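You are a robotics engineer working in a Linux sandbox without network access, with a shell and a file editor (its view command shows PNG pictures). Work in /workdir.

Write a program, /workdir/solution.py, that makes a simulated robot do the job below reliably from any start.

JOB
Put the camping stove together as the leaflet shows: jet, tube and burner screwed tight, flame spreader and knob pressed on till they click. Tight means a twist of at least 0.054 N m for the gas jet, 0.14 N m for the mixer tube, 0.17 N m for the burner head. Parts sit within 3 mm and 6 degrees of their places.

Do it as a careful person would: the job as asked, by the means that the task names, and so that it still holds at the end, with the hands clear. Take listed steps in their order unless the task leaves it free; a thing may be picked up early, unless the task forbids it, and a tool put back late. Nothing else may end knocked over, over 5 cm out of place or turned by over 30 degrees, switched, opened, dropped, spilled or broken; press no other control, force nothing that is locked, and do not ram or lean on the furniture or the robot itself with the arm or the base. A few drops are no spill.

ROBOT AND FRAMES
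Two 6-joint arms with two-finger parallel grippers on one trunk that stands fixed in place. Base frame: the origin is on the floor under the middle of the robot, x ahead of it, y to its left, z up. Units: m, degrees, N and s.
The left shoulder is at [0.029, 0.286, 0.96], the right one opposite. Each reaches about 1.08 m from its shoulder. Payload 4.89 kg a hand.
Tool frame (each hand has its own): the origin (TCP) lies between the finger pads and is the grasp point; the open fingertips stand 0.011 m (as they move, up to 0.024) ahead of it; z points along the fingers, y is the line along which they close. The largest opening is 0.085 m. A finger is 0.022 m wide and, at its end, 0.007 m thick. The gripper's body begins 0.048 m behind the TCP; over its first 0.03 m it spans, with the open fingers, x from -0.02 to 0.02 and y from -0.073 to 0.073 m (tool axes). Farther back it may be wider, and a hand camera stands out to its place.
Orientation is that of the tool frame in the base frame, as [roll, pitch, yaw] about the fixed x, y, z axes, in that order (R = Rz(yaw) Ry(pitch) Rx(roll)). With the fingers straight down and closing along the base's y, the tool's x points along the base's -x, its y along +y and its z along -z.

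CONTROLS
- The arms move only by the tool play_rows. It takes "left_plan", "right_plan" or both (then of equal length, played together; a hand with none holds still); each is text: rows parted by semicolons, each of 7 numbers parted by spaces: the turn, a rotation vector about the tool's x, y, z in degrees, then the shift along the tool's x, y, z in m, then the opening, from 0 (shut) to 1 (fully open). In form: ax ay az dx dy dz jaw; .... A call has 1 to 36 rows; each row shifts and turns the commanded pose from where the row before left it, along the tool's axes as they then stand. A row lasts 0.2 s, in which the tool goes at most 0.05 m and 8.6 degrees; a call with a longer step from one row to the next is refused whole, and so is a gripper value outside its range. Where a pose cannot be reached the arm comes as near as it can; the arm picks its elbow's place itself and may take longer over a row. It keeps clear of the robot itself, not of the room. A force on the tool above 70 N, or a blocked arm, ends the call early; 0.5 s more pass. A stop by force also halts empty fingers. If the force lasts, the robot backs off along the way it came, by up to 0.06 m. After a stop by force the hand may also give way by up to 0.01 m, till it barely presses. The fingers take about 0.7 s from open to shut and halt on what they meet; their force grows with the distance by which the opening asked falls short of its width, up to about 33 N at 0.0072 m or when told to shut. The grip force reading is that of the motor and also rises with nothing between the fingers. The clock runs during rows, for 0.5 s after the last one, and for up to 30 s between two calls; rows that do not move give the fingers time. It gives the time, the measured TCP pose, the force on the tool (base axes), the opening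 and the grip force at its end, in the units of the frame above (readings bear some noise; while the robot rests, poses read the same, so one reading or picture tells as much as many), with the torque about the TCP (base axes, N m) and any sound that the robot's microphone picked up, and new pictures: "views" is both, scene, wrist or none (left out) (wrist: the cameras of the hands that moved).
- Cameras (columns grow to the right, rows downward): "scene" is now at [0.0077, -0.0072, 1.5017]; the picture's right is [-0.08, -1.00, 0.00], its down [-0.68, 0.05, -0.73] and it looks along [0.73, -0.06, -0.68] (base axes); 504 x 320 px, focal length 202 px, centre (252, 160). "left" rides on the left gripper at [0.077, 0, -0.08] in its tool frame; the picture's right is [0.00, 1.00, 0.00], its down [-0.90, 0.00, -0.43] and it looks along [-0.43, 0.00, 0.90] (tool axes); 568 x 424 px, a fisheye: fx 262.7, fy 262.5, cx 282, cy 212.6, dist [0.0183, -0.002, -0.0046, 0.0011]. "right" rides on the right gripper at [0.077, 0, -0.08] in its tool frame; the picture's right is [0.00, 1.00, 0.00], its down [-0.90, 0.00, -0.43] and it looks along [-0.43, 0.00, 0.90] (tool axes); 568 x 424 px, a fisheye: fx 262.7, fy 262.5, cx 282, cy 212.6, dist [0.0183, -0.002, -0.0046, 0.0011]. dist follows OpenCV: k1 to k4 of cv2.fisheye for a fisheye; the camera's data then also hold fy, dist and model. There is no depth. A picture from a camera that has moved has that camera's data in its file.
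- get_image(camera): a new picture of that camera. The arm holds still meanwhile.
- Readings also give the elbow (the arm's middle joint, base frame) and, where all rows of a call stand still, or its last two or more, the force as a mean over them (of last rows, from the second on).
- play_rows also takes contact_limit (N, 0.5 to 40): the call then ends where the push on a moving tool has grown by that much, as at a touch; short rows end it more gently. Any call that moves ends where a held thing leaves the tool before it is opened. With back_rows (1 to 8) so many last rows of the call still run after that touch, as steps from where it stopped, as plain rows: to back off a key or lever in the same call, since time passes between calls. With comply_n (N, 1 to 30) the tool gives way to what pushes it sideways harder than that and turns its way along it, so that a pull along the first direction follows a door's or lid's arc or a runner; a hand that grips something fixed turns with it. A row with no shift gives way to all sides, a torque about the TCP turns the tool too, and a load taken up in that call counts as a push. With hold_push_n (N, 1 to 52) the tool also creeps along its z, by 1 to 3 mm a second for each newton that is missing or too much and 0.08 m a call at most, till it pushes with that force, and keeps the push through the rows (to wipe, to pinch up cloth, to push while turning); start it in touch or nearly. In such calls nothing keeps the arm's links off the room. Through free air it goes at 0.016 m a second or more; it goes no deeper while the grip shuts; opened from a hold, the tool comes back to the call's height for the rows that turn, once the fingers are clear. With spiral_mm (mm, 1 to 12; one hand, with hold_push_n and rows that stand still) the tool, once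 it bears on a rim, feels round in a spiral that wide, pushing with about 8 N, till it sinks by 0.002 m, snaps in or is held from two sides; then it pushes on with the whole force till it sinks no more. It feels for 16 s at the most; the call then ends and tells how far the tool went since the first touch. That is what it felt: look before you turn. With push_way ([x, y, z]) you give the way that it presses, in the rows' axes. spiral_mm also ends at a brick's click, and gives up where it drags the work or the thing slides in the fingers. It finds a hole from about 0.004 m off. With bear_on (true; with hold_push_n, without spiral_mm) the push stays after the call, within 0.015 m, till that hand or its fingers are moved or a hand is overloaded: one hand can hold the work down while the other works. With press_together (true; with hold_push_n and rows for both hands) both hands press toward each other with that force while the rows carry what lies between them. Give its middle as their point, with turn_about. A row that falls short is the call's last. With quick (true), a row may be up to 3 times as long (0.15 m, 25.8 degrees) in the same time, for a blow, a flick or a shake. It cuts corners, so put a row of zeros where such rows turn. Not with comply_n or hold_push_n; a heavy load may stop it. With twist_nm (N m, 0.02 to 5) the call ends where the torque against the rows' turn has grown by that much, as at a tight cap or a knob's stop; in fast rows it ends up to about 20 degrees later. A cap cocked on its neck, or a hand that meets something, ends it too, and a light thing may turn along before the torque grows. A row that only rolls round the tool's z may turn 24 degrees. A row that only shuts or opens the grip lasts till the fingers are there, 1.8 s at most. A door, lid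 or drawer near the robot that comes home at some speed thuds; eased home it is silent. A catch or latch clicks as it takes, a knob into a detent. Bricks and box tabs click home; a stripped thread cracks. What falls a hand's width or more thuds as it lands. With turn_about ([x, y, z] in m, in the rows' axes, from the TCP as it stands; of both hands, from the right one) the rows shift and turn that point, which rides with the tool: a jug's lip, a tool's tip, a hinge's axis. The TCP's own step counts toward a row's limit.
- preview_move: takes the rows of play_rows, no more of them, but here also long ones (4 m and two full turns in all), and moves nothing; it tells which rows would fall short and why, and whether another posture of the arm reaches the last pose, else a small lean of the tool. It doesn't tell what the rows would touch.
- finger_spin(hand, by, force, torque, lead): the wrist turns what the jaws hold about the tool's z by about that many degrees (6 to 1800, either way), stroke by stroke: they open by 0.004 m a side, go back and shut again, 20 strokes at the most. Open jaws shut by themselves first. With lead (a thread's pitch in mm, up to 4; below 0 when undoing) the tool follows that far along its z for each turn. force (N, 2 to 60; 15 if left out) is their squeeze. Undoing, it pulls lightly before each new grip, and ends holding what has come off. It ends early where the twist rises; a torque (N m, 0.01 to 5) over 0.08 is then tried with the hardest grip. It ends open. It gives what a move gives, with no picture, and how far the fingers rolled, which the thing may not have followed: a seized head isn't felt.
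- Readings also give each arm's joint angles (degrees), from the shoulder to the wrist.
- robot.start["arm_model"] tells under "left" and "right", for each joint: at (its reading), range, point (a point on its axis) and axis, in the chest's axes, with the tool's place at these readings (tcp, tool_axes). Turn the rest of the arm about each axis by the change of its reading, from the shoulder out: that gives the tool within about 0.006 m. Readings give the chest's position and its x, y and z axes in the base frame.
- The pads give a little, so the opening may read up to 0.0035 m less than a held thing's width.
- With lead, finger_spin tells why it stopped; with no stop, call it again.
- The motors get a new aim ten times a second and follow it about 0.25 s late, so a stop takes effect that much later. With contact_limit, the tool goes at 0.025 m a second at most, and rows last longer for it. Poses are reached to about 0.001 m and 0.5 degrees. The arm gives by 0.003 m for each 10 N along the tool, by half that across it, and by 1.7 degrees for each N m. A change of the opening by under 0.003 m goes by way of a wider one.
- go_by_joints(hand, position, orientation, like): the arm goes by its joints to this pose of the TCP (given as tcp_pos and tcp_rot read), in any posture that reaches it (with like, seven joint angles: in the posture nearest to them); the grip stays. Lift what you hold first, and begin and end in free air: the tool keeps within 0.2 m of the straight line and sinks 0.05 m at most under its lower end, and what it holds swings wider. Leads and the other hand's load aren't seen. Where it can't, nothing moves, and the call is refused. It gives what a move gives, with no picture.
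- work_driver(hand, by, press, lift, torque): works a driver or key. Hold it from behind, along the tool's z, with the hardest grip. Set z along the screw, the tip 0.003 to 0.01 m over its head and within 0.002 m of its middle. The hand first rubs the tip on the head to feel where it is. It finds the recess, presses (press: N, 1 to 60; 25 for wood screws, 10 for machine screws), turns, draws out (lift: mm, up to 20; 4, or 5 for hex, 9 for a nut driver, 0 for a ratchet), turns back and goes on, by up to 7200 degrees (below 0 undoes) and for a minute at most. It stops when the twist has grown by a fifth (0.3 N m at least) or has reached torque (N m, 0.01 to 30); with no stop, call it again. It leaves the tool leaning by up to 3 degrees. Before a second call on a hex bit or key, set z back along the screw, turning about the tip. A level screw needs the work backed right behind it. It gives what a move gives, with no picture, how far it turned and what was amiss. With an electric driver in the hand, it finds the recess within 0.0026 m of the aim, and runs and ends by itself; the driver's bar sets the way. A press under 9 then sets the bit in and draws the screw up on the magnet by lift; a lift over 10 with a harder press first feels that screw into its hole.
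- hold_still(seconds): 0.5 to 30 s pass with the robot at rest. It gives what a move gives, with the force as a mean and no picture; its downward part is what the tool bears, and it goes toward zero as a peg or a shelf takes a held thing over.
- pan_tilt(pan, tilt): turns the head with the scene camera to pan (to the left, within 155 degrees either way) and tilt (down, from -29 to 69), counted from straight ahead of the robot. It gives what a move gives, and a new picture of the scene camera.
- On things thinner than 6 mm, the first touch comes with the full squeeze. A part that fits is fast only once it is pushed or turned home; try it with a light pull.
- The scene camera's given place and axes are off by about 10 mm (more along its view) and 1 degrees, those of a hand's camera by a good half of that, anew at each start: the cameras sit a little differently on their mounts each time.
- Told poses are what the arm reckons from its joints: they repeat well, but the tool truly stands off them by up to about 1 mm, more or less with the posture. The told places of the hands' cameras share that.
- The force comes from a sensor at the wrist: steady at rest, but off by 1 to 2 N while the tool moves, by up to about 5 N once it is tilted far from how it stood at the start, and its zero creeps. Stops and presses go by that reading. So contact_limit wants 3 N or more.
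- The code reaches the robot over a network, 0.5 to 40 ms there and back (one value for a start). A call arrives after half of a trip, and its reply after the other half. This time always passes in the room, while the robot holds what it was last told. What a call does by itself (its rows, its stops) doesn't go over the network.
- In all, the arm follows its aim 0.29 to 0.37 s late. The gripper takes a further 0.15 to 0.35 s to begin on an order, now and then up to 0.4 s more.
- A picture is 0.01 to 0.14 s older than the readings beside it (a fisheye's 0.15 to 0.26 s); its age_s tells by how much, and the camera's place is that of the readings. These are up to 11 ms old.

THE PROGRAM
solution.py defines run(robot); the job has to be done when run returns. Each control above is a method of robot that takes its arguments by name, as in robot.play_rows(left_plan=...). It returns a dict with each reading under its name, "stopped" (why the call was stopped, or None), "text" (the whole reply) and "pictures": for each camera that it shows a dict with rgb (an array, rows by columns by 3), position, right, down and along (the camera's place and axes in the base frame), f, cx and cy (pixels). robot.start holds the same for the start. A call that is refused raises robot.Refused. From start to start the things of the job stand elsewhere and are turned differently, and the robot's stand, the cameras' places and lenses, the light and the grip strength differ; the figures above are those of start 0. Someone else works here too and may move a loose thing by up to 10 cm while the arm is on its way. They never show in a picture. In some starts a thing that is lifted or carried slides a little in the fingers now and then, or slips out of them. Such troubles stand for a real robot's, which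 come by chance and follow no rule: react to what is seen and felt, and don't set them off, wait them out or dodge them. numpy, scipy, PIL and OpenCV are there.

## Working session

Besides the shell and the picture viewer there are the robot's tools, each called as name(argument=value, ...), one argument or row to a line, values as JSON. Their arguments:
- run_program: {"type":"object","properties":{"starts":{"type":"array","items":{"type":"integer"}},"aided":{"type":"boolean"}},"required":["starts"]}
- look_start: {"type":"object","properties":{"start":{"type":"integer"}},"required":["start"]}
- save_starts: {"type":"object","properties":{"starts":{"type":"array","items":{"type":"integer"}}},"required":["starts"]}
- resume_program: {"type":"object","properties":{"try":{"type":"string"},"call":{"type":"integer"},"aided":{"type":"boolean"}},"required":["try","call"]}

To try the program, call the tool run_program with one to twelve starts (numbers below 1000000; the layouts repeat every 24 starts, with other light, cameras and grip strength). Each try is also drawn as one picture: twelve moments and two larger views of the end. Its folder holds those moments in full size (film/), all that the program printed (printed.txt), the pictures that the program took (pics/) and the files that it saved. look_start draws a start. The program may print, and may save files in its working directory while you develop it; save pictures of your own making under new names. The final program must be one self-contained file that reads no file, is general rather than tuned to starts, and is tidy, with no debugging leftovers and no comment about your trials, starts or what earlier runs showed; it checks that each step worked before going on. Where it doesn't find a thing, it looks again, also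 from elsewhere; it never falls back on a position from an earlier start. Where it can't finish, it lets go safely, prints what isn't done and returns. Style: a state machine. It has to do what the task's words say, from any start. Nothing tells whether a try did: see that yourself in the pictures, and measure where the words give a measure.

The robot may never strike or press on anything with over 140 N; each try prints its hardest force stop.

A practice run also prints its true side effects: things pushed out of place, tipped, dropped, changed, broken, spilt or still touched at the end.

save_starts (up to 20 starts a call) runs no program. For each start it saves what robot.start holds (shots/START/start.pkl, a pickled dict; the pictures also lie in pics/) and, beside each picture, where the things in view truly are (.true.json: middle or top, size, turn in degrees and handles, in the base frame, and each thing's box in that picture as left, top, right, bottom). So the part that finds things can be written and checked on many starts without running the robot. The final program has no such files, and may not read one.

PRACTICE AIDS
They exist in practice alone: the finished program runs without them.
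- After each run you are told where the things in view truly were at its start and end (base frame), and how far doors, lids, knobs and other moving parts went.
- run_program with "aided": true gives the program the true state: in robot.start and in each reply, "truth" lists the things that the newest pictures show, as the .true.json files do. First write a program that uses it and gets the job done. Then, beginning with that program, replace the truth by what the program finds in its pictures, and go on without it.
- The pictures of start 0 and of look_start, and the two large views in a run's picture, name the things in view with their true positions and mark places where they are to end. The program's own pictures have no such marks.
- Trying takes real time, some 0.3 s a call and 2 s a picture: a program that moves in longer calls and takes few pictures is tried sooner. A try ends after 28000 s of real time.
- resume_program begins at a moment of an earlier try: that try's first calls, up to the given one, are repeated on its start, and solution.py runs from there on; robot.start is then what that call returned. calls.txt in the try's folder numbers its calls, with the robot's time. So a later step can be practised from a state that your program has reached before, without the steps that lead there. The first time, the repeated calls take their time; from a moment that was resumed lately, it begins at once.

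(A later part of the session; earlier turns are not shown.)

```bash
cd /workdir/dev; cat plan.py
```

```text
# ---------------------------------------------------------------- planning

HOVER = 0.035
STEEPEST = 66
FAIR_COST = 10


@cache
def hand_points(*openings):
    """Points on the fingertips, on the fingers and on the rest of the hand, over these openings (mm)."""
    ends, fingers = [], []
    for opening in openings:
        skin = np.vstack([piece.skin(3 * MM) for piece in gripper_pieces(opening)[:2]])
        near_end = skin[:, 2] > finger_reach(opening * MM) - MM
        ends.append(skin[near_end])
        fingers.append(skin[~near_end][::2])
    rest = [piece.skin(10 * MM) for piece in (WRIST, *gripper_pieces(max(openings))[2:])]
    return np.vstack(ends), np.vstack(fingers), np.vstack(rest)


class Terrain:
    """The heights of all that stands on the table, widened by various margins."""

    CORNER, SIZE = np.array([0.4, -0.7]), np.array([1000, 1400])

    def __init__(self, board, things, mishaps):
        self.board, self.mishaps = board, mishaps
        heights = np.full(self.SIZE, board.p[2] - BOARD_THICKNESS, np.float32)
        outline = board.world(lifted(np.array(box(-1, 1, -1, 1)) * BOARD_HALF, 0))
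        cv2.fillConvexPoly(heights, np.column_stack(self.cells(outline)[::-1]), board.p[2])
        for thing in things:
            points = thing.skin(3 * MM if thing.shape is LEAFLET else MM)
            np.maximum.at(heights, self.cells(points), points[:, 2])
        self.bare = cv2.morphologyEx(heights, cv2.MORPH_CLOSE, disc(2)) + 0.0004
        self.snug = cv2.dilate(self.bare, disc(1)) + 0.0004
        self.close = cv2.dilate(self.snug, disc(1)) + 0.0004
        self.ample = cv2.dilate(self.close, disc(6)) + 0.003
        self.wide = np.kron(cv2.dilate(self.ample[::10, ::10], disc(6)), np.ones((10, 10), np.float32))

    def cells(self, points):
        cells = np.clip(np.int32((points[..., :2] - self.CORNER) / MM + 0.5), 0, self.SIZE - 1)
        return cells[..., 0], cells[..., 1]

    def over(self, heights, at, points):
        """How high the lowest of some points of the tool is over the heights, for one pose or many."""
        points = points @ np.swapaxes(at.R, -1, -2) + at.p[..., None, :]
        return np.min(points[..., 2] - heights[self.cells(points)], axis=-1, initial=np.inf)

    def is_open(self, points):
        """Whether there is just the bare board round all of some points."""
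        return np.all(np.abs(self.ample[self.cells(points)] - self.board.p[2] - 0.004) < MM, axis=-1)

    def over_wrist(self, arm, at):
        joints = arm.wrist_joints(at)
        return np.min(joints[..., 2] - self.wide[self.cells(joints)], axis=0) - 0.07

    def within(self, arm, at):
        """Whether the forearm stays over the table or within the robot's breadth: there may be a wall beside them."""
        return arm.sign * arm.wrist_joints(at)[2, ..., 1] < max(arm.sign * self.board.p[1] + 0.55, 0.5)

    def headroom(self, arm, at, opening, load=None):
        """How far the arm's end, with its load, could sink before it comes near anything."""
        points = [*hand_points(round(opening / MM)), *([load.skin(4 * MM)] if load else [])]
        return np.minimum(self.over(self.ample, at, np.vstack(points)), self.over_wrist(arm, at))


def axis_grasps(part):
    """Ways to take a part with its axis between the pads, after their costs."""
    tip, (low, high) = finger_reach(part.width), part.band
    line = along(low * UP, high * UP, 0.5 * MM)
    skin = part.skin(2 * MM)
    wider = skin[np.abs(skin[:, 1]) > part.width / 2 + 0.6 * MM]
    shifts = np.array(list(product((0, -3, 3, -6, 6, -9, 9, -11.5, 11.5), (-6, -4.5, -3, -2, -1, 0, 1, 2, 4, 6)))) * MM
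    for lean in (*range(-170, -60, 10), *range(-60, 61, 4), *range(70, 181, 10)):
        R = spin(lean, 'y') @ np.diag([-1, 1, -1])
        for aside, deeper in shifts:
            at = pose((low + high) / 2 * UP - R @ (aside, 0, tip - (high - low) / 2 - deeper), R)
            on_line, on_wider = at.local(line), at.local(wider)
            within = np.minimum(0.011 - np.abs(on_line[:, 0]), tip - on_line[:, 2])
            held = np.mean(ramp(within, 0, 0.0002 + 0.002 * abs(R[2, 0])))
            blocked = np.any((np.abs(on_wider[:, 0]) < 0.012) & (on_wider[:, 2] < tip + MM))
            if held * (high - low) > 0.003 and not blocked:
                cost = 3 * (1 - held) + abs(aside) / 0.008 + abs(deeper) / 0.015 + min(abs(lean), 60) / 40
                for turn in (0,) if part.round else (0, 180):
                    yield cost, at.moved(turn=turn * UP, about=0)


def edge_grasps(part):
    """Ways to pinch the leg of a fallen support edge to edge with the corners of the pads, after their costs."""
    heights = np.linspace(*part.band, 6)
    for face, side, lean, height, depth in product((1, -1), (1, -1), range(-30, 56, 5), heights, (0, 2, 4)):
        y, z = np.array([side, 0, 0]), spin(face * lean, 'x') @ (0, -face, 0)
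        R = np.column_stack([np.cross(y, z), y, z])
        corner = (-0.011 * np.sign(face * R[1, 0]), 0, finger_reach(part.width))
        cost = 1 - depth / 4 + abs(lean) / 40 + abs(height - 0.055) / 0.05
        yield cost, pose((-2 * MM, -face * depth * MM, height) - R @ corner, R)


@cache
def grasps(part):
    """The costs of the ways to take a part, and the tool's poses for them in the part's frame."""
    costs, poses = zip(*(edge_grasps if part is FALLEN_SUPPORT else axis_grasps)(part))
    return np.array(costs), pose([at.p for at in poses], np.array([at.R for at in poses]))


def approach(at):
    """The way up between the pads."""
    return unit(UP - at.R[..., 1] * at.R[..., 2:, 1])


def hover(at, share=1):
    return pose(at.p + share * HOVER * approach(at), at.R)


def poses_round(thing, grasp):
    """The tool's poses for grasps, all round a thing."""
    turns = thing.R @ spin(np.arange(0, 360, 10 if thing.shape.round else 360))
    return pose(thing.p + np.einsum('tij,...j->...ti', turns, grasp.p), turns @ grasp.R[..., None, :, :])


def strain(arm, poses, terrain):
    """What poses cost an arm; infinite where it can't take them."""
    costs = np.full(poses.p.shape[:-1], np.inf)
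    steep = angle_between(poses.axis, -UP) < STEEPEST
    at = poses[steep]
    slack, roll = np.minimum(arm.slack(at) - 0.004, arm.slack(hover(at))), np.abs(arm.roll(at))
    other_hand = arm.home.p[:2] * (1, -1)
    apart = np.minimum(*(np.linalg.norm(p[:, :2] - other_hand, axis=1) for p in (at.p, arm.wrist(at.p, at.axis)[0])))
    tilt = angle_between(at.axis, -UP)
    cost = tilt / 60 + (tilt / 50) ** 4 + np.abs(at.R[:, 2, 1]) * 2 + roll / 1000 + 0.3 * ramp(slack, 0.03, 0.005)
    for mishap in terrain.mishaps:
        alike = np.einsum('nij,ij->n', at.R, mishap.R) > 2.7
        cost += 3 * alike * (np.linalg.norm(at.p - mishap.p, axis=1) < 0.06)
    clear = (apart > 0.3) & (terrain.over_wrist(arm, at) > 0) & terrain.within(arm, at)
    costs[steep] = np.where(clear & (slack > 0.005) & (roll < arm.MOST_ROLL), cost, np.inf)
    return costs


def crowding(part, poses, strains, terrain):
    """Adds to the strains of poses what the surroundings cost; also gives how wide the fingers may open at each."""
    def clear(chosen, room, tight, wide):
        ends, fingers, rest = hand_points(round(part.width / MM), round((part.width + 2 * room) / MM))
        for heights, points in ((tight, ends), (wide, rest), (tight, fingers)):
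            for share in (0, 0.4):
                if len(chosen):
                    chosen = chosen[terrain.over(heights, hover(poses[chosen], share), points) > 0]
        return chosen

    costs, openings = np.full(len(strains), np.inf), np.zeros(len(strains))
    possible = clear(np.flatnonzero(np.isfinite(strains)), 0.002, terrain.bare, terrain.bare)
    costs[possible], openings[possible] = strains[possible] + 5, part.width + 0.004
    for room, penalty, tight, wide in ((0.006, 0, terrain.close, terrain.ample),
                                       (0.003, 0.5, terrain.close, terrain.ample),
                                       (0.003, 2, terrain.snug, terrain.close)):
        free = clear(possible, room, tight, wide)
        costs[free], openings[free] = strains[free] + penalty, part.width + 2 * room
        possible = np.setdiff1d(possible, free)
    return costs, openings


@dataclass
class Stop:
    """Where a thing is at one end of a move, the tool's pose there, and how wide the fingers may open."""

    thing: Thing
    at: Thing
    opening: float

    def shifted(self, before, now):
        """The stop as it is now, when it goes with something that was taken to be elsewhere before."""
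        return Stop(now.carry(before.see(self.thing)), now.carry(before.see(self.at)), self.opening)


@dataclass
class Move:
    """A way to take a thing to a goal; `socket` is the step whose place on the stove the goal is, if any."""

    cost: float
    arm: Arm
    pick: Stop
    put: Stop
    socket: Step = None


def plan_move(thing, goals, arms, terrain, favourite=None):
    """The best move of a thing to one of the goals, or None."""
    part, best = thing.shape, None
    costs, grasp = grasps(part)
    picks = poses_round(thing, grasp)
    for arm in arms:
        pick_strains = strain(arm, picks, terrain)
        for goal in goals:
            puts = poses_round(goal, grasp)
            put_strains = strain(arm, puts, terrain)
            fixed = costs + 0.3 * (arm is not favourite)
            bounds = fixed + pick_strains.min(axis=1) + put_strains.min(axis=1)
            for k in np.argsort(bounds):
                if bounds[k] >= (best.cost - 0.05 if best else np.inf):
                    break
                pick_costs, pick_openings = crowding(part, picks[k], pick_strains[k], terrain)
                if np.isinf(pick_costs.min()):
                    continue
                put_costs, put_openings = crowding(part, puts[k], put_strains[k], terrain)
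                totals = fixed[k] + pick_costs[:, None] + put_costs
                i, j = np.unravel_index(totals.argmin(), totals.shape)
                if totals[i, j] < (best.cost if best else np.inf):
                    pick, put = Stop(thing, picks[k, i], pick_openings[i]), Stop(goal, puts[k, j], put_openings[j])
                    best = Move(totals[i, j], arm, pick, put)
    return best


def free_spots(part, terrain, near, arms):
    """Places on the board with room for a part and the fingers; those close by and easy for both arms come first."""
    board = terrain.board
    spots = board.world(lifted(np.mgrid[-0.1:0.101:0.02, -0.22:0.221:0.02].reshape(2, -1).T, 0))
    rings = np.vstack([(part.span + 0.012) * share * heading(np.arange(0, 360, 15)) for share in (0.25, 0.5, 0.75, 1)])
    spots = spots[terrain.is_open(spots[:, None] + rings)]
    reach = np.min([arm.slack(arm.posed(spots + 0.06 * UP, -UP, 0)) for arm in arms], axis=0)
    neighbours = terrain.wide[terrain.cells(spots)] - board.p[2]
    cost = 4 * np.maximum(0.02 - reach, 0) + np.linalg.norm(spots - near, axis=1) + 2 * neighbours
    chosen = []
    for spot in spots[np.argsort(cost)]:
        if all(np.linalg.norm(spot - other) > 0.07 for other in chosen):
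            chosen.append(spot)
    return chosen[:4]


def plan_by_way_of(thing, stands, goals, arms, terrain, favourite):
    """The first of two moves that take a thing to a stand and on to a goal, at the cost of the harder one; or None."""
    options = []
    for stand in stands:
        second = plan_move(stand, goals, arms, terrain)
        first = second and plan_move(thing, [stand], arms, terrain, favourite)
        if first:
            options.append((-first.cost - second.cost, replace(first, cost=max(first.cost, second.cost))))
    return best_of(options)[1]


def plan_set_down(thing, goal, arms, terrain, favourite, most):
    """A move that stands a round part on the board, or lays it there, and costs less than `most` with what follows."""
    part = thing.shape
    for spot in free_spots(part, terrain, thing.p, arms):
        upright, lying = resting(part, spot), [resting(part, spot, part.lying, way) for way in range(0, 360, 60)]
        options = [plan_by_way_of(thing, [upright], [goal], arms, terrain, favourite)]
        if not options[0] or options[0].cost > FAIR_COST:
            options.append(plan_by_way_of(thing, lying, [goal if part is JET else upright], arms, terrain, favourite))
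        move = min(filter(None, options), key=lambda option: option.cost, default=None)
        if move and move.cost < most - 1:
            return move
    return None


def plan_laying(thing, goals, arms, terrain, favourite):
    """A move that lays a fallen support where it can be taken to one of the goals, or None."""
    board = terrain.board
    spots = board.world(lifted(np.mgrid[-0.08:0.081:0.04, -0.2:0.201:0.04].reshape(2, -1).T, 0))
    places = [laid_flat(thing, spot, way) for spot in spots for way in range(0, 360, 30)]
    places = [place for place in places if terrain.is_open(place.skin(4 * MM))]
    return plan_by_way_of(thing, places[::len(places) // 40 + 1], goals, arms, terrain, favourite)


def plan_support(bench, step, arms, favourite):
    """The next move of a support: into its slot, or else to where the hand can take it another way."""
    thing, goal, terrain = bench.loose[step], bench.stove.carry(step.place(step.loose)), bench.terrain(step)
    if move := plan_move(thing, [goal], arms, terrain, favourite):
        return replace(move, socket=step)
    stands = {bench.stove.carry(later.place(later.loose)): later for later in STEPS[STEPS.index(step) + 1:]}
    stands |= {holder.moved(turn=turn * UP): None for holder in bench.holders for turn in (0, 180)}
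    others = [other for other in bench.loose.values() if other is not thing]
    free = [stand for stand in stands if all(np.linalg.norm(other.p - stand.p) > 0.01 for other in others)]
    if move := plan_by_way_of(thing, free, [goal], arms, terrain, favourite):
        return replace(move, socket=stands[move.put.thing], cost=move.cost + FAIR_COST)
    if thing.shape is FALLEN_SUPPORT:
        move = (plan_move(thing, free, arms, terrain, favourite)
                or plan_laying(thing, [goal, *free], arms, terrain, favourite))
    return move and replace(move, socket=stands.get(move.put.thing), cost=move.cost + 2 * FAIR_COST)


def choose_support(bench, step, arms, favourite):
    """Gives a step the support that is easiest to bring, or one that is already on the stove; gives its next move."""
    options, loose = [], bench.loose
    for owner in loose:
        bench.loose = loose | {step: loose[owner], owner: loose[step]}
        if move := plan_support(bench, step, arms, favourite):
            on_stove = np.linalg.norm(loose[owner].p - bench.stove.p) < 0.07
            options.append((FAIR_COST * on_stove - move.cost, bench.loose, move))
    _, bench.loose, move = max(options, key=lambda option: option[0], default=(0, loose, None))
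    return move


def plan_strokes(thing, arms, terrain, favourite):
    """For screwing in a standing part: the arm, where a stroke starts and how many degrees it lasts; or None."""
    best = np.inf, None
    costs, grasp = grasps(thing.shape)
    poses = poses_round(thing, grasp)
    for arm in arms:
        strains = strain(arm, poses, terrain)
        fixed = costs + 0.3 * (arm is not favourite)
        bounds = fixed + strains.min(axis=1) + 0.5
        for k in np.argsort(bounds):
            if bounds[k] >= best[0]:
                break
            (cost, openings), rolls = crowding(thing.shape, poses[k], strains[k], terrain), arm.roll(poses[k])
            for first in np.flatnonzero(np.isfinite(cost)):
                ahead = (first - np.arange(31)) % 36
                count = np.argmin(np.append(np.isfinite(cost[ahead]) & (rolls[ahead] >= rolls[first]), False))
                stroke = (count - 1) // 6 * 60
                total = fixed[k] + cost[ahead[:count]].mean() + 120 / stroke if stroke else np.inf
                if total < best[0]:
                    best = total, (arm, Stop(thing, poses[k, first], openings[ahead[:count]].min()), stroke)
    return best[1]


def viewpoint(arm, point, terrain):
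    """A pose from which the open hand can roll round with its camera on a point, or None."""
    for way in (bearing(point - arm.shoulder), 60 * arm.sign):
        options = []
        for lean in range(0, 50, 6):
            z = spin(way) @ spin(-lean, 'y') @ -UP
            for back in np.arange(0.07, 0.22, 0.015):
                at = arm.posed(point - back * z, z, np.arange(-120, 121, 20))
                reached = arm.slack(at).min() > 0.012 and terrain.within(arm, at).all()
                if reached and terrain.headroom(arm, at, FULL_OPENING).min() > 0.012:
                    options.append((-back - 0.0015 * lean, at[6]))
                    break
        if options:
            return best_of(options)[1]
    return None


def other_side(arm, at, load, terrain):
    """A pose for a second look: the wrist rolled far round, and raised as its load needs."""
    side = arm.posed(at.p, at.axis, arm.roll(at) - np.copysign(140, arm.roll(at)))
    side = side.moved(max(0.008 - terrain.headroom(arm, side, load.shape.width, load), 0) * UP)
    return side if arm.slack(side) > 0.003 else at


def route(arm, goal, terrain, opening, load=None, step=0.035):
    """Poses that lead to a goal, passing low over what is in the way and leaning the tool where the arm is short."""
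    line = [arm.aim, *arm.line(arm.aim, goal, 0.012)]
    p, z, rolls = map(np.array, zip(*[(at.p, at.axis, arm.roll(at)) for at in line]))
    gone = np.cumsum([0, *(np.linalg.norm(np.diff(p[:, :2], axis=0), axis=1) + np.abs(np.diff(rolls)) * 0.001)])
    for _ in range(4):
        lack = np.maximum(0.014 - terrain.headroom(arm, arm.posed(p, z, rolls), opening, load), 0)
        slope = 0.7 * np.maximum(np.abs(gone - gone[:, None]) - 0.025, 0)
        p[:, 2] = np.maximum(p[:, 2], np.max(np.where(lack > 0, p[:, 2] + lack, 0) - slope, axis=1))
        for _ in range(3):
            short = np.maximum(0.004 - arm.slack(arm.posed(p, z, rolls)), 0)
            z = unit(z + (short / arm.WRIST_TO_TCP)[:, None] * heading(bearing(p - arm.shoulder)))
    corners = [arm.posed(*corner) for corner in zip(p, z, rolls)]
    poses = arm.line(arm.aim, corners[0], 0.02)
    for corner, after in zip(corners[1:], [*corners[2:], None]):
        if not after or not within_a_row(poses[-1], after, step):
            poses += arm.line(poses[-1], corner, step)
    return poses + poses[-1:] + arm.line(poses[-1], goal, 0.02)
```

```bash
cd /workdir/dev; cat head.py kit.py motion.py; cat g7.py; cat rec.py; cat e12.py; cat ex.sh
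```

```text
"""Puts the camping stove together: finds each part with the hands' cameras, fits it by touch and checks it."""
from copy import copy
from dataclasses import dataclass, replace
from functools import cache
from itertools import product

import cv2
import numpy as np
from scipy.spatial.transform import Rotation

MM = 0.001
UP = np.array([0.0, 0.0, 1.0])


class Trouble(Exception):
    """A step went otherwise than planned."""


def unit(v):
    return v / np.maximum(np.linalg.norm(v, axis=-1, keepdims=True), 1e-12)


def dot(a, b):
    return np.sum(a * b, axis=-1)


def ramp(value, low, high):
    return np.clip((value - low) / (high - low), 0, 1)


def best_of(scored):
    return max(scored, key=lambda entry: entry[0], default=(-np.inf, None))


def heading(degrees):
    angle = np.radians(degrees)
    return np.stack([np.cos(angle), np.sin(angle), 0 * angle], axis=-1)


def bearing(v):
    return np.degrees(np.arctan2(v[..., 1], v[..., 0]))


def angle_between(a, b):
    return np.degrees(np.arccos(np.clip(dot(a, b), -1, 1)))


def spin(degrees, about='z'):
    return Rotation.from_rotvec(np.multiply.outer(degrees, np.eye(3)['xyz'.index(about)]), degrees=True).as_matrix()


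def turn_of(R):
    return Rotation.from_matrix(R).as_rotvec(degrees=True)


def axes_along(z):
    """Axes whose z points this way."""
    x = unit(np.cross(z, (0.6, 0.64, 0.48)))
    return np.column_stack([x, np.cross(z, x), z])


def disc(radius):
    return cv2.getStructuringElement(cv2.MORPH_ELLIPSE, (2 * radius + 1,) * 2)


# ---------------------------------------------------------------- the gripper and the kit (drawn in mm)

FULL_OPENING = 0.0852


def finger_reach(width):
    """How far the fingertips stand ahead of the TCP at this opening."""
    return np.sqrt(0.05715 ** 2 - (width / 2 - 0.0053) ** 2) - 0.0324


@cache
def gripper_pieces(opening):
    """Two fingers and their two linkages, at an opening in mm."""
    half, tip = opening / 2, finger_reach(opening * MM) / MM
    finger = [(half, tip), (half + 7, tip), (half + 13, tip - 8), (half + 13, tip - 38), (half, tip - 38)]
    links = [(half - 2, tip - 34), (half + 32, tip - 42), (half + 32, tip - 58), (55, -80), (0, -80), (0, -60)]
    flat = np.array([[0, 0, 1], [1, 0, 0], [0, 1, 0]])
    return [Shape(Slab(np.multiply(outline, (side, 1)), -thick, thick, turn=flat))
            for outline, thick in ((finger, 11), (links, 19.5)) for side in (1, -1)]


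WRIST = Shape(rod(39, -190, -100), Slab(box(-31, 31, -37, 37), -100, -79),
              Slab(box(30, 100, -18, 18), -125, -84), Slab(box(-55, -30, -25, 25), -123, -83))
OPEN_FINGERS = Wire([(np.multiply(a, (1, side, 1)), np.multiply(b, (1, side, 1))) for side in (1, -1) for a, b in [
    ((11, 40, 7.8), (11, 48, 7.8)), ((11, 44.1, 6), (11, 44.1, -22)), ((11, 49.1, 6), (11, 49.1, 1)),
    ((-11, 42.9, 5), (-11, 42.9, -22)), ((7, 42.6, 10.6), (-7, 42.6, 10.6))]], 0.5)

BOARD_THICKNESS, BOARD_HALF, MAT_HALF = 0.011, np.array([0.13, 0.25]), np.array([0.126, 0.246])
MAT_CORNERS = lifted(np.array(box(-1, 1, -1, 1)) * MAT_HALF / MM, 0)
MAT = Wire(zip(MAT_CORNERS, np.roll(MAT_CORNERS, -1, axis=0)), 4)
PEGS = Shape(ring(2.6, 7.1, 0, 11.2, at=(0, 205, 0)), rod(6.9, 0, 8.2, at=(0, 130, 0)),
             rod(6.9, 0, 8.2, at=(-75, -110, 0)), ring(2.7, 8.1, 0, 11.2, at=(-75, -175, 0)))
HOLDER_PLACES = np.array([(45, -110, 0), (45, -162, 0), (45, -214, 0)])
HOLDERS = Shape(*[Slab(box(-9.8, 9.8, -5.8, 5.8), 0, 17.3, box(-6.6, 6.6, -2, 2), at=at) for at in HOLDER_PLACES])
LEAFLET = Shape(Slab([(-3, 0), (193, 0), (193, 265), (170, 265), (-3, 6)], -220, 220, turn=spin(90, 'x')))
BASE = Shape(
    Spun([(0, 0), (24.9, 0), (24.9, 14.7), (9.6, 15), (9.6, 29), (7.2, 31.5), (7.2, 37.6), (3.1, 37.6), (3.1, 28),
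          (0, 28)]),
    *[Slab(box(15, 75.7, -8.6, 8.6), 3.3, 9.8, turn=spin(a)) for a in (0, 120, 240)],
    *[Slab(box(48.2, 67.8, -5.7, 5.7), 9, 30.7, box(51.6, 64.4, -1.6, 1.6), turn=spin(a)) for a in (0, 120, 240)],
    rod(4.7, 20, 72, at=(0, 0, 10), turn=spin(-90, 'y')), Slab(box(-87.1, -68.8, -9, 9), 2, 18),
    rod(4.1, 5, 30, at=(-78, 0, 10), turn=spin(90, 'x')), rod(2.6, 17, 34, at=(-78, 0, 0)))


class Part(Shape):
    """A part of the stove, standing on the origin.

    The pads take it at `width` less `squeeze`, between the heights of `band`. `usual` is the score that a good
    picture of it earns, and `lying` the tilt at which it rests on its side.
    """

    def __init__(self, name, material, solid, width, band, usual, lying=90, squeeze=7.5):
        super().__init__(solid)
        self.name, self.material, self.usual, self.lying = name, material, usual, lying
        self.round = isinstance(solid, Spun)
        self.width, self.band, self.squeeze = width * MM, np.array(band) * MM, squeeze * MM
        self.outline = solid.outlines[0] * MM
        self.radius, self.height = self.outline.max(axis=0)
        self.middle = self.height / 2 * UP
        self.span = np.linalg.norm(self.outline - (0, self.height / 2), axis=1).max()

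    def drop(self, axes):
        """How far the lowest point lies under the middle, for these directions of the axis."""
        r, z = self.outline.T
        return np.max(np.hypot(axes[..., :1], axes[..., 1:2]) * r - axes[..., 2:] * (z - self.height / 2), axis=-1)

    def posed(self, middle, axis):
        return Thing(self, middle - self.height / 2 * axis, axes_along(axis))


DISH = Part('priming dish', 'brass',
            Spun([(10.35, 0.3), (23.9, 0.8), (24.1, 8.6), (21.85, 8.6), (22.1, 1.6), (10.35, 1.9)]),
            width=48, band=(1.5, 8.6), usual=0.75, lying=75)
WICK = Part('wick ring', 'white', ring(10.4, 18.2, 0, 9), width=36.6, band=(1.5, 9), usual=0.72, squeeze=5)
JET = Part('gas jet', 'brass',
           Spun([(0, 0.5), (2.8, 0.5), (2.8, 6), (6.4, 6), (6.4, 15), (3.6, 16.5), (3, 18), (0, 18.5)]),
           width=12.6, band=(7, 15.5), usual=0.5)
TUBE = Part('mixer tube', 'steel',
            Spun([(7.8, 0), (14, 0), (14, 2.8), (10.85, 2.8), (10.9, 30.6), (7.9, 34.5), (7.3, 45.7), (4.85, 45.7),
                  (4.85, 29), (7.8, 25)]),
            width=22, band=(16, 30), usual=0.37, lying=96)
COLLAR = Part('air collar', 'red', Spun([(11.25, 0.4), (14.5, 0), (14.5, 13), (11.25, 12.6)]),
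              width=29.6, band=(3, 13), usual=0.78)
GUARD = Part('wind guard', 'black',
             Spun([(8.4, 0.4), (16, 0.6), (23, 3.3), (28.7, 7.7), (28.7, 17.2), (27.3, 17.4), (27.3, 9), (21.5, 4.6),
                   (15, 2.1), (8.4, 1.1)]),
             width=57.2, band=(7.7, 17.2), usual=0.69, lying=65)
BURNER = Part('burner head', 'brass',
              Spun([(7, 0), (12, 0), (12.3, 7), (18.4, 15), (18.3, 29.3), (2.9, 28.6), (2.9, 20), (7, 12)]),
              width=37, band=(17, 29), usual=0.58)
SPREADER = Part('flame spreader', 'steel',
                Spun([(0, 0), (2.6, 0), (2.6, 9), (5.5, 9), (5.5, 11.7), (15, 11.7), (15, 19.5), (0, 22)]),
                width=30, band=(11.7, 19.5), usual=0.45)
KNOB = Part('valve knob', 'blue', Spun([(3, 1), (12.5, 1), (12.7, 15), (7, 17.2), (0, 17.7), (0, 11), (3, 11)]),
            width=25.4, band=(5, 15), usual=0.6)
PLATE = Slab([(-6, 0), (6, 0), (6, 77), (8, 83), (34, 99), (34, 108), (-10, 108), (-10, 25.5), (-6, 23)], -1.5, 1.5,
             turn=spin(90, 'x'))
SUPPORT = Part('pot support', 'steel', PLATE, width=3, band=(80, 106), usual=0.35)
FALLEN_SUPPORT = Part('pot support', 'steel', PLATE, width=16, band=(15, 65), usual=0.5)


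@dataclass(frozen=True)
class Step:
    """One step of the leaflet. Heights are those of the part's foot over the base's, in mm."""

    part: Part
    seat: float         # where it ends
    loose: float        # where it rests before it is screwed or pressed home
    stuck: float        # the lowest that it gets while it is off its place
    rim: float          # the highest that it may touch
    usual: float        # the score that a good picture of it earns there
    twist: float = 0    # N m to tighten it with, well over what is asked
    clicks: bool = False
    out: float = 0      # mm from the post ...
    way: float = 0      # ... in this direction

    def place(self, height):
        """The part in the base's frame."""
        return Thing(self.part, (self.out * heading(self.way) + height * UP) * MM, spin(self.way + 180))


THREAD_TURN = 1080
STEPS = (
    Step(DISH, 15.3, 15.3, stuck=24, rim=38, usual=0.6),
    Step(WICK, 17.5, 23.5, stuck=29, rim=38, usual=0.52),
    Step(JET, 32, 34, stuck=37.6, rim=38, usual=0.26, twist=0.11),
    Step(TUBE, 30, 33, stuck=40, rim=51, usual=0.29, twist=0.23),
    Step(COLLAR, 33, 33, stuck=42, rim=77, usual=0.45),
    Step(GUARD, 62.5, 63.5, stuck=72, rim=80, usual=0.62),
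    Step(BURNER, 64.3, 67, stuck=73, rim=78, usual=0.58, twist=0.28),
    Step(SPREADER, 85, 86, stuck=92, rim=95, usual=0.5, clicks=True),
    Step(KNOB, 23, 24, stuck=32, rim=35, usual=0.55, clicks=True, out=78, way=180),
    *(Step(SUPPORT, 11, 11, stuck=26, rim=36, usual=0.32, out=58, way=way) for way in (0, 120, 240)))


@cache
def stove_shape(steps):
    """The base with these steps done. Parts that keep some play lend no edges."""
    solids = {step: step.part.solids[0].placed(step.place(step.seat)) for step in steps}
    return Shape(*BASE.solids, *(solids[step] for step in steps if step.twist),
                 covers=[solids[step] for step in steps if not step.twist])


# ---------------------------------------------------------------- arms

def within_a_row(a, b, step):
    return np.linalg.norm(turn_of(a.R.T @ b.R)) < 8.3 and np.linalg.norm(b.p - a.p) < step


class Arm:
    """One arm: what it can reach, its moves in the base frame, and its camera."""

    UPPER_AND_FOREARM, WRIST_LINK, WRIST_TO_TCP, WRIST_OFFSET = 0.8168, 0.1002, 0.2419, 0.134
    MOST_ROLL = 173

    def __init__(self, robot, name):
        self.robot, self.name, self.mount = robot, name, Mount()
        self.sign = 1 if name == 'left' else -1
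        self.shoulder = np.add(robot.start['chest position'], robot.start['arm_model'][name]['point'][0])
        self.home = self.posed(np.array([0.47, 0.39 * self.sign, 1.0]), -UP, 0)
        self.reply = robot.start
        self.clicked = False        # whether a click was heard since the last part was picked
        self.offset = np.zeros(3)   # from where the arm reckons its tool to where it is
        self.opening, self.aim = FULL_OPENING, self.pose()

    def read(self, what):
        return np.array(self.reply[f'{self.name}_{what}'])

    def listen(self, reply):
        self.clicked |= any('heard' in line and 'snap' in line for line in reply['text'].split('\n'))
        return reply

    def pose(self):
        R = Rotation.from_euler('xyz', self.read('tcp_rot'), degrees=True).as_matrix()
        return pose(self.read('tcp_pos') + self.offset, R)

    def wrist(self, p, z):
        """The wrist's middle, the heading of the plane in which the arm folds, and the way of the link between."""
        middle = p - self.WRIST_TO_TCP * z
        out = middle - self.shoulder
        aside = np.arcsin(np.minimum(self.WRIST_OFFSET / np.hypot(out[..., 0], out[..., 1]), 1))
        plane = bearing(out) + self.sign * np.degrees(aside)
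        return middle, plane, unit(np.cross(z, heading(plane + 90)))

    def wrist_joints(self, at):
        """The three joints of the wrist; the last is at the forearm's end."""
        middle, plane, link = self.wrist(at.p, at.axis)
        knee = middle - self.WRIST_LINK * link
        return np.array([middle, knee, knee + self.sign * self.WRIST_OFFSET * heading(plane + 90)])

    def slack(self, at):
        """How much farther the arm could stretch at a pose."""
        middle, plane, link = self.wrist(at.p, at.axis)
        out = middle - self.WRIST_LINK * link - self.shoulder
        return self.UPPER_AND_FOREARM - np.hypot(dot(out, heading(plane)), out[..., 2])

    def roll(self, at):
        link = self.wrist(at.p, at.axis)[2]
        return np.degrees(np.arctan2(dot(at.R[..., 1], link), -dot(at.R[..., 0], link)))

    def posed(self, p, z, roll):
        """The pose with the TCP at p, the fingers along z and the wrist at this roll."""
        link, angle = self.wrist(p, z)[2], np.radians(roll)[..., None]
        x = -np.cos(angle) * link - np.sin(angle) * np.cross(z, link)
        z = np.broadcast_to(z, x.shape)
        return pose(np.broadcast_to(p, x.shape), np.stack([x, np.cross(z, x), z], axis=-1))

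    def between(self, start, end, share):
        return self.posed(start.p + (end.p - start.p) * share, unit(start.axis + (end.axis - start.axis) * share),
                          self.roll(start) + (self.roll(end) - self.roll(start)) * share)

    def line(self, start, end, step):
        """Poses from start to end that are no more than a row apart."""
        turn = abs(self.roll(end) - self.roll(start)) + angle_between(start.axis, end.axis)
        count = max(int(np.linalg.norm(end.p - start.p) / step + turn / 12), 1)
        while True:
            poses = [self.between(start, end, k / count) for k in range(count + 1)]
            if all(within_a_row(a, b, 1.2 * step) for a, b in zip(poses, poses[1:])):
                return poses[1:]
            count += 1

    def follow(self, poses, rest=1, opening=None, **options):
        """Steps through close poses, perhaps opening on the way; tells whether a touch or a twist stopped it."""
        rows = []
        for count, at in enumerate([*poses, *[None] * rest]):
            self.opening = opening if opening and count >= len(poses) // 3 else self.opening
            step = self.aim.see(at or self.aim)
            jaw = np.clip(self.opening / FULL_OPENING, 0, 1)
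            rows.append(' '.join(f'{value:.6f}' for value in (*turn_of(step.R), *step.p, jaw)))
            self.aim = at or self.aim
        for first in range(0, len(rows), 36):
            plan = {self.name + '_plan': ';'.join(rows[first:first + 36])}
            self.reply = self.listen(self.robot.play_rows(**plan, **options))
            remarks = [words for words in ('out of reach', 'leant on') if words in self.reply['text']]
            stopped = self.reply['stopped'] or ', '.join(remarks)
            if stopped:
                self.aim = self.pose()
                if 'as was asked' not in stopped and 'amount asked' not in stopped:
                    raise Trouble(f'{self.name} arm: {stopped}')
                return True
        if np.linalg.norm(self.pose().p - self.aim.p) > 0.002:
            self.aim = self.pose()
        return False

    def move(self, goal, step=0.035, **options):
        return self.follow(self.line(self.aim, goal, step), **options)

    def settle(self, goal, point=np.zeros(3)):
        """Goes to a pose, and mends the aim till a point of the tool is just over its place."""
        self.move(goal, step=0.008, rest=2)
        for _ in range(3):
            miss = goal.world(point) - self.pose().world(point)
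            if np.linalg.norm(miss[:2]) < 0.3 * MM:
                break
            self.follow([self.aim.moved(0.8 * miss)], rest=2)

    def feel(self, goal, force=5):
        """Creeps to a pose, or till it touches something."""
        self.move(goal, step=0.004, rest=0, contact_limit=force)

    def swing(self, degrees, centre, rest=0, **options):
        """Carries the tool clockwise round an upright line."""
        count = int(abs(degrees) / 8.4) + 1
        poses = [self.aim.moved(turn=-UP * degrees * (k + 1) / count, about=centre) for k in range(count)]
        return self.follow(poses, rest, **options)

    def pushing(self, force):
        """The options that keep up a push straight down."""
        return dict(hold_push_n=force, push_way=list(-UP @ self.aim.R))

    def twist(self, centre):
        """The torque on the tool about an upright line, against a clockwise turn."""
        return (self.read('wrist_torque') + np.cross(self.pose().p - centre, self.read('wrist_force')))[2]

    def grip(self, opening):
        self.opening = opening
        self.follow([])

    def holds(self, part):
        return self.opening + 1.2 * MM < self.read('width') < part.width + 3 * MM

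    def release(self, opening, pressed):
        """Eases off a push, and opens."""
        self.follow([self.aim.moved(pressed * UP)], rest=0)
        self.grip(opening)
        self.aim = self.pose()

    def look(self):
        picture = self.listen(self.robot.get_image(camera=self.name))['pictures'][self.name]
        return View(picture, self.pose().p, float(self.read('width')), self.mount)

    def look_round(self, rolls):
        views = []
        for roll in rolls:
            turn = roll - self.roll(self.aim)
            count = int(abs(turn) / 22) + 1
            self.follow([self.aim.moved(turn=self.aim.axis * turn * (k + 1) / count) for k in range(count)], rest=3)
            views.append(self.look())
        return views


def first_sight(views, arms):
    """Finds the board, and by it how the cameras sit and how far each arm is off; gives the bench."""
    board = find_board(views)
    if not board:
        raise Trouble('the board is not to be seen')
    leeway = {board: [0.03, 0.03, 1e-4, FIXED, FIXED, 0.1], **{arm.mount: [0.012] * 6 for arm in arms}}
    adjust(leeway, [(view, board, False) for view in views], (30, 20, 12, 8, 5, 3))
    for view in views:
        view.unmask()
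    own = {arm: [view for view in views if view.mount is arm.mount] for arm in arms}
    mats = {arm: calibrate(own[arm], board) for arm in arms}
    yaw = np.mean([bearing(mat.R[:, 0]) for mat in mats.values()])
    board = Thing(MAT, np.mean([mat.p for mat in mats.values()], axis=0), spin(yaw))
    for arm in arms:
        arm.offset = board.p - mats[arm].p
        for hand in (arm.aim, *(view.hand for view in own[arm])):
            hand.p = hand.p + arm.offset
    return Bench(board, find_leaflet(views, board))
from rec import *
for s in map(int,sys.argv[1:]):
  R=records(29,s); G=[]
  for r in R:
    if r['state']=='survey':
        if G and len(G[-1])<12 and r['n']-G[-1][-1]['n']<8: G[-1].append(r)
        else: G.append([r])
  k=0
  for g in G:
    if len(g)<12: continue
    k+=1
    if not g[0]['board']: continue
    V=[view(r) for r in g]; b=bench_at(g[0]); ts=true_stove(V); before=b.stove
    near=best_views(V,before.p+.02*UP,6)
    f,sh=fitted(before,near,[.003,.003,.0004,FIXED,FIXED,.05],(3,2,2))
    try: b.find_stove(V); ok='ok'
    except Trouble: ok='FAIL'
    print(s,g[0]['n'],'step',g[0]['step'],'st',(k-1)%3,ok,'share at truth %.2f'%sh,'found',(b.stove.p[:2]-ts[0])*1000,'prior',(f.p[:2]-ts[0])*1000,'dist',np.array([np.linalg.norm(v.eye-before.p) for v in near]))
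from lib import *
def records(run,s):
    out=[]
    with open(f'/workdir/runs/{run:03d}_start{s}/views.pkl','rb') as f:
        while True:
            try: out.append(pickle.load(f))
            except EOFError: break
    last={r['hand']:r for r in out if r['board']}
    for r in out:
        r['run']=(run,s)
        if not r['board'] and r['hand'] in last: r['mount'],r['grey']=last[r['hand']]['mount'],last[r['hand']]['grey']
    return out
def view(r):
    m=Mount(); m.p,m.R=r['mount']; m.grey=r['grey']; c=dict(r['pic']); c['rgb']=cv2.imdecode(c['png'],1)
    v=View(c,r['tcp'],r['width'],m); v.truth={t['name']:t for t in r['truth'] or []}; v.r=r; return v
def groups(R,*states):
    G=[]
    for r in R:
        if G and G[-1][-1]['state']==r['state'] and G[-1][-1]['step']==r['step'] and (r['state']=='survey' and len(G[-1])<12 or r['n']-G[-1][-1]['n']<=3 and len(G[-1])<3): G[-1].append(r)
        else: G.append([r])
    return [g for g in G if not states or g[0]['state'] in states]
def bench_at(r):
    b=Bench(Thing(MAT,*r['board']),Thing(LEAFLET,*r['leaflet'])); b.done=STEPS[:r['step']]
    b.stove=r['stove'] and Thing(stove_shape(b.done),*r['stove']); b.loose={STEPS[k]:Thing(STEPS[k].part,*t) for k,t in r['loose'].items()}; return b
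def held_of(r): return r['held'] and Thing(STEPS[r['step']].part,*r['held'])
def true_stove(V):
    for v in V:
        t=v.truth.get('stove base')
        if t: return np.array(t['centre'][:2])+.006*heading(t['yaw']+90)[:2],t['yaw']+90
RUNS=[(19,19)]+[(20,s) for s in(0,1,3,7,11,16)]
EXTRA=[]
def fallen(s,run=22):
    R=records(run,s); G={}
    for r in R: G.setdefault(r['state'],[]).append(r)
    T=[eval(l) for l in open(f'/workdir/runs/{run:03d}_start{s}/log.txt') if l.startswith('{')]
    return G,T

def run(robot):
    """drops every part once at a random moment of its carry"""
    spy=Spy(robot); j=Job(spy)
    rng=np.random.default_rng(int(abs(robot.start['left_tcp_pos'][0]*1e5+robot.start['right_tcp_pos'][1]*1e6))+SEED)
    left={}; plain=spy.play_rows
    def play(**kw):
        if j.held and j.arm.name+'_plan' in kw and NOW['state'] in('pick','insert','set_down') and 'contact_limit' not in kw and len(j.bench.done)<LAST:
            key=j.arm.name+'_plan'; rows=kw[key].split(';'); n=left.setdefault(j.step,int(rng.integers(0,52)))
            if n is not None and len(rows)>=4:
                if n<len(rows):
                    jaw=min((j.held.shape.width+.005)/FULL_OPENING,1); n=min(n,len(rows)-3)
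                    kw[key]=';'.join(r if k<n else ' '.join(r.split()[:6]+[f'{jaw:.4f}']) for k,r in enumerate(rows[:n+6])); left[j.step]=None
                    r=plain(**kw); j.arm.reply=r; j.arm.aim=j.arm.pose(); log('  DROP',j.step.part.name,j.arm.pose().p*1000-j.bench.stove.p*1000)
                    raise Trouble('fake drop')
                left[j.step]=n-len(rows)
        return plain(**kw)
    spy.__dict__['play_rows']=play
    t0=time.time()
    try:
        j.run()
        while j.bench and len(j.bench.done)<len(STEPS):
            log('TROUBLE LOST',j.step.part.name,TRUTH.get(j.step.part.name)); j.bench.loose[j.step]=None; j.bench.mark_done(j.step); j.forget_fastening()
            j.touched,j.setbacks,j.moves,j.held=False,0,0,None
            if len(j.bench.done)<len(STEPS): j.begin=j.survey; j.run()
    except Exception: log(traceback.format_exc()); raise
    finally: log('END',NOW['n'],'calls',round(time.time()-t0),'s real',round(time.process_time()),'cpu',resource.getrusage(0).ru_maxrss//1024,'MB')
SEED=0; LAST=11
# usage: ex.sh RUN START FROMCALL TOCALL  -> log without the routine moves
awk -v a=$3 -v b=$4 '{ if (match($0,/#[0-9]+/)) n=substr($0,RSTART+1,RLENGTH-1)+0 } n>=a && n<=b' /workdir/runs/0$1_start$2/log.txt | grep -E -v '^  #' | cut -c1-190
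```

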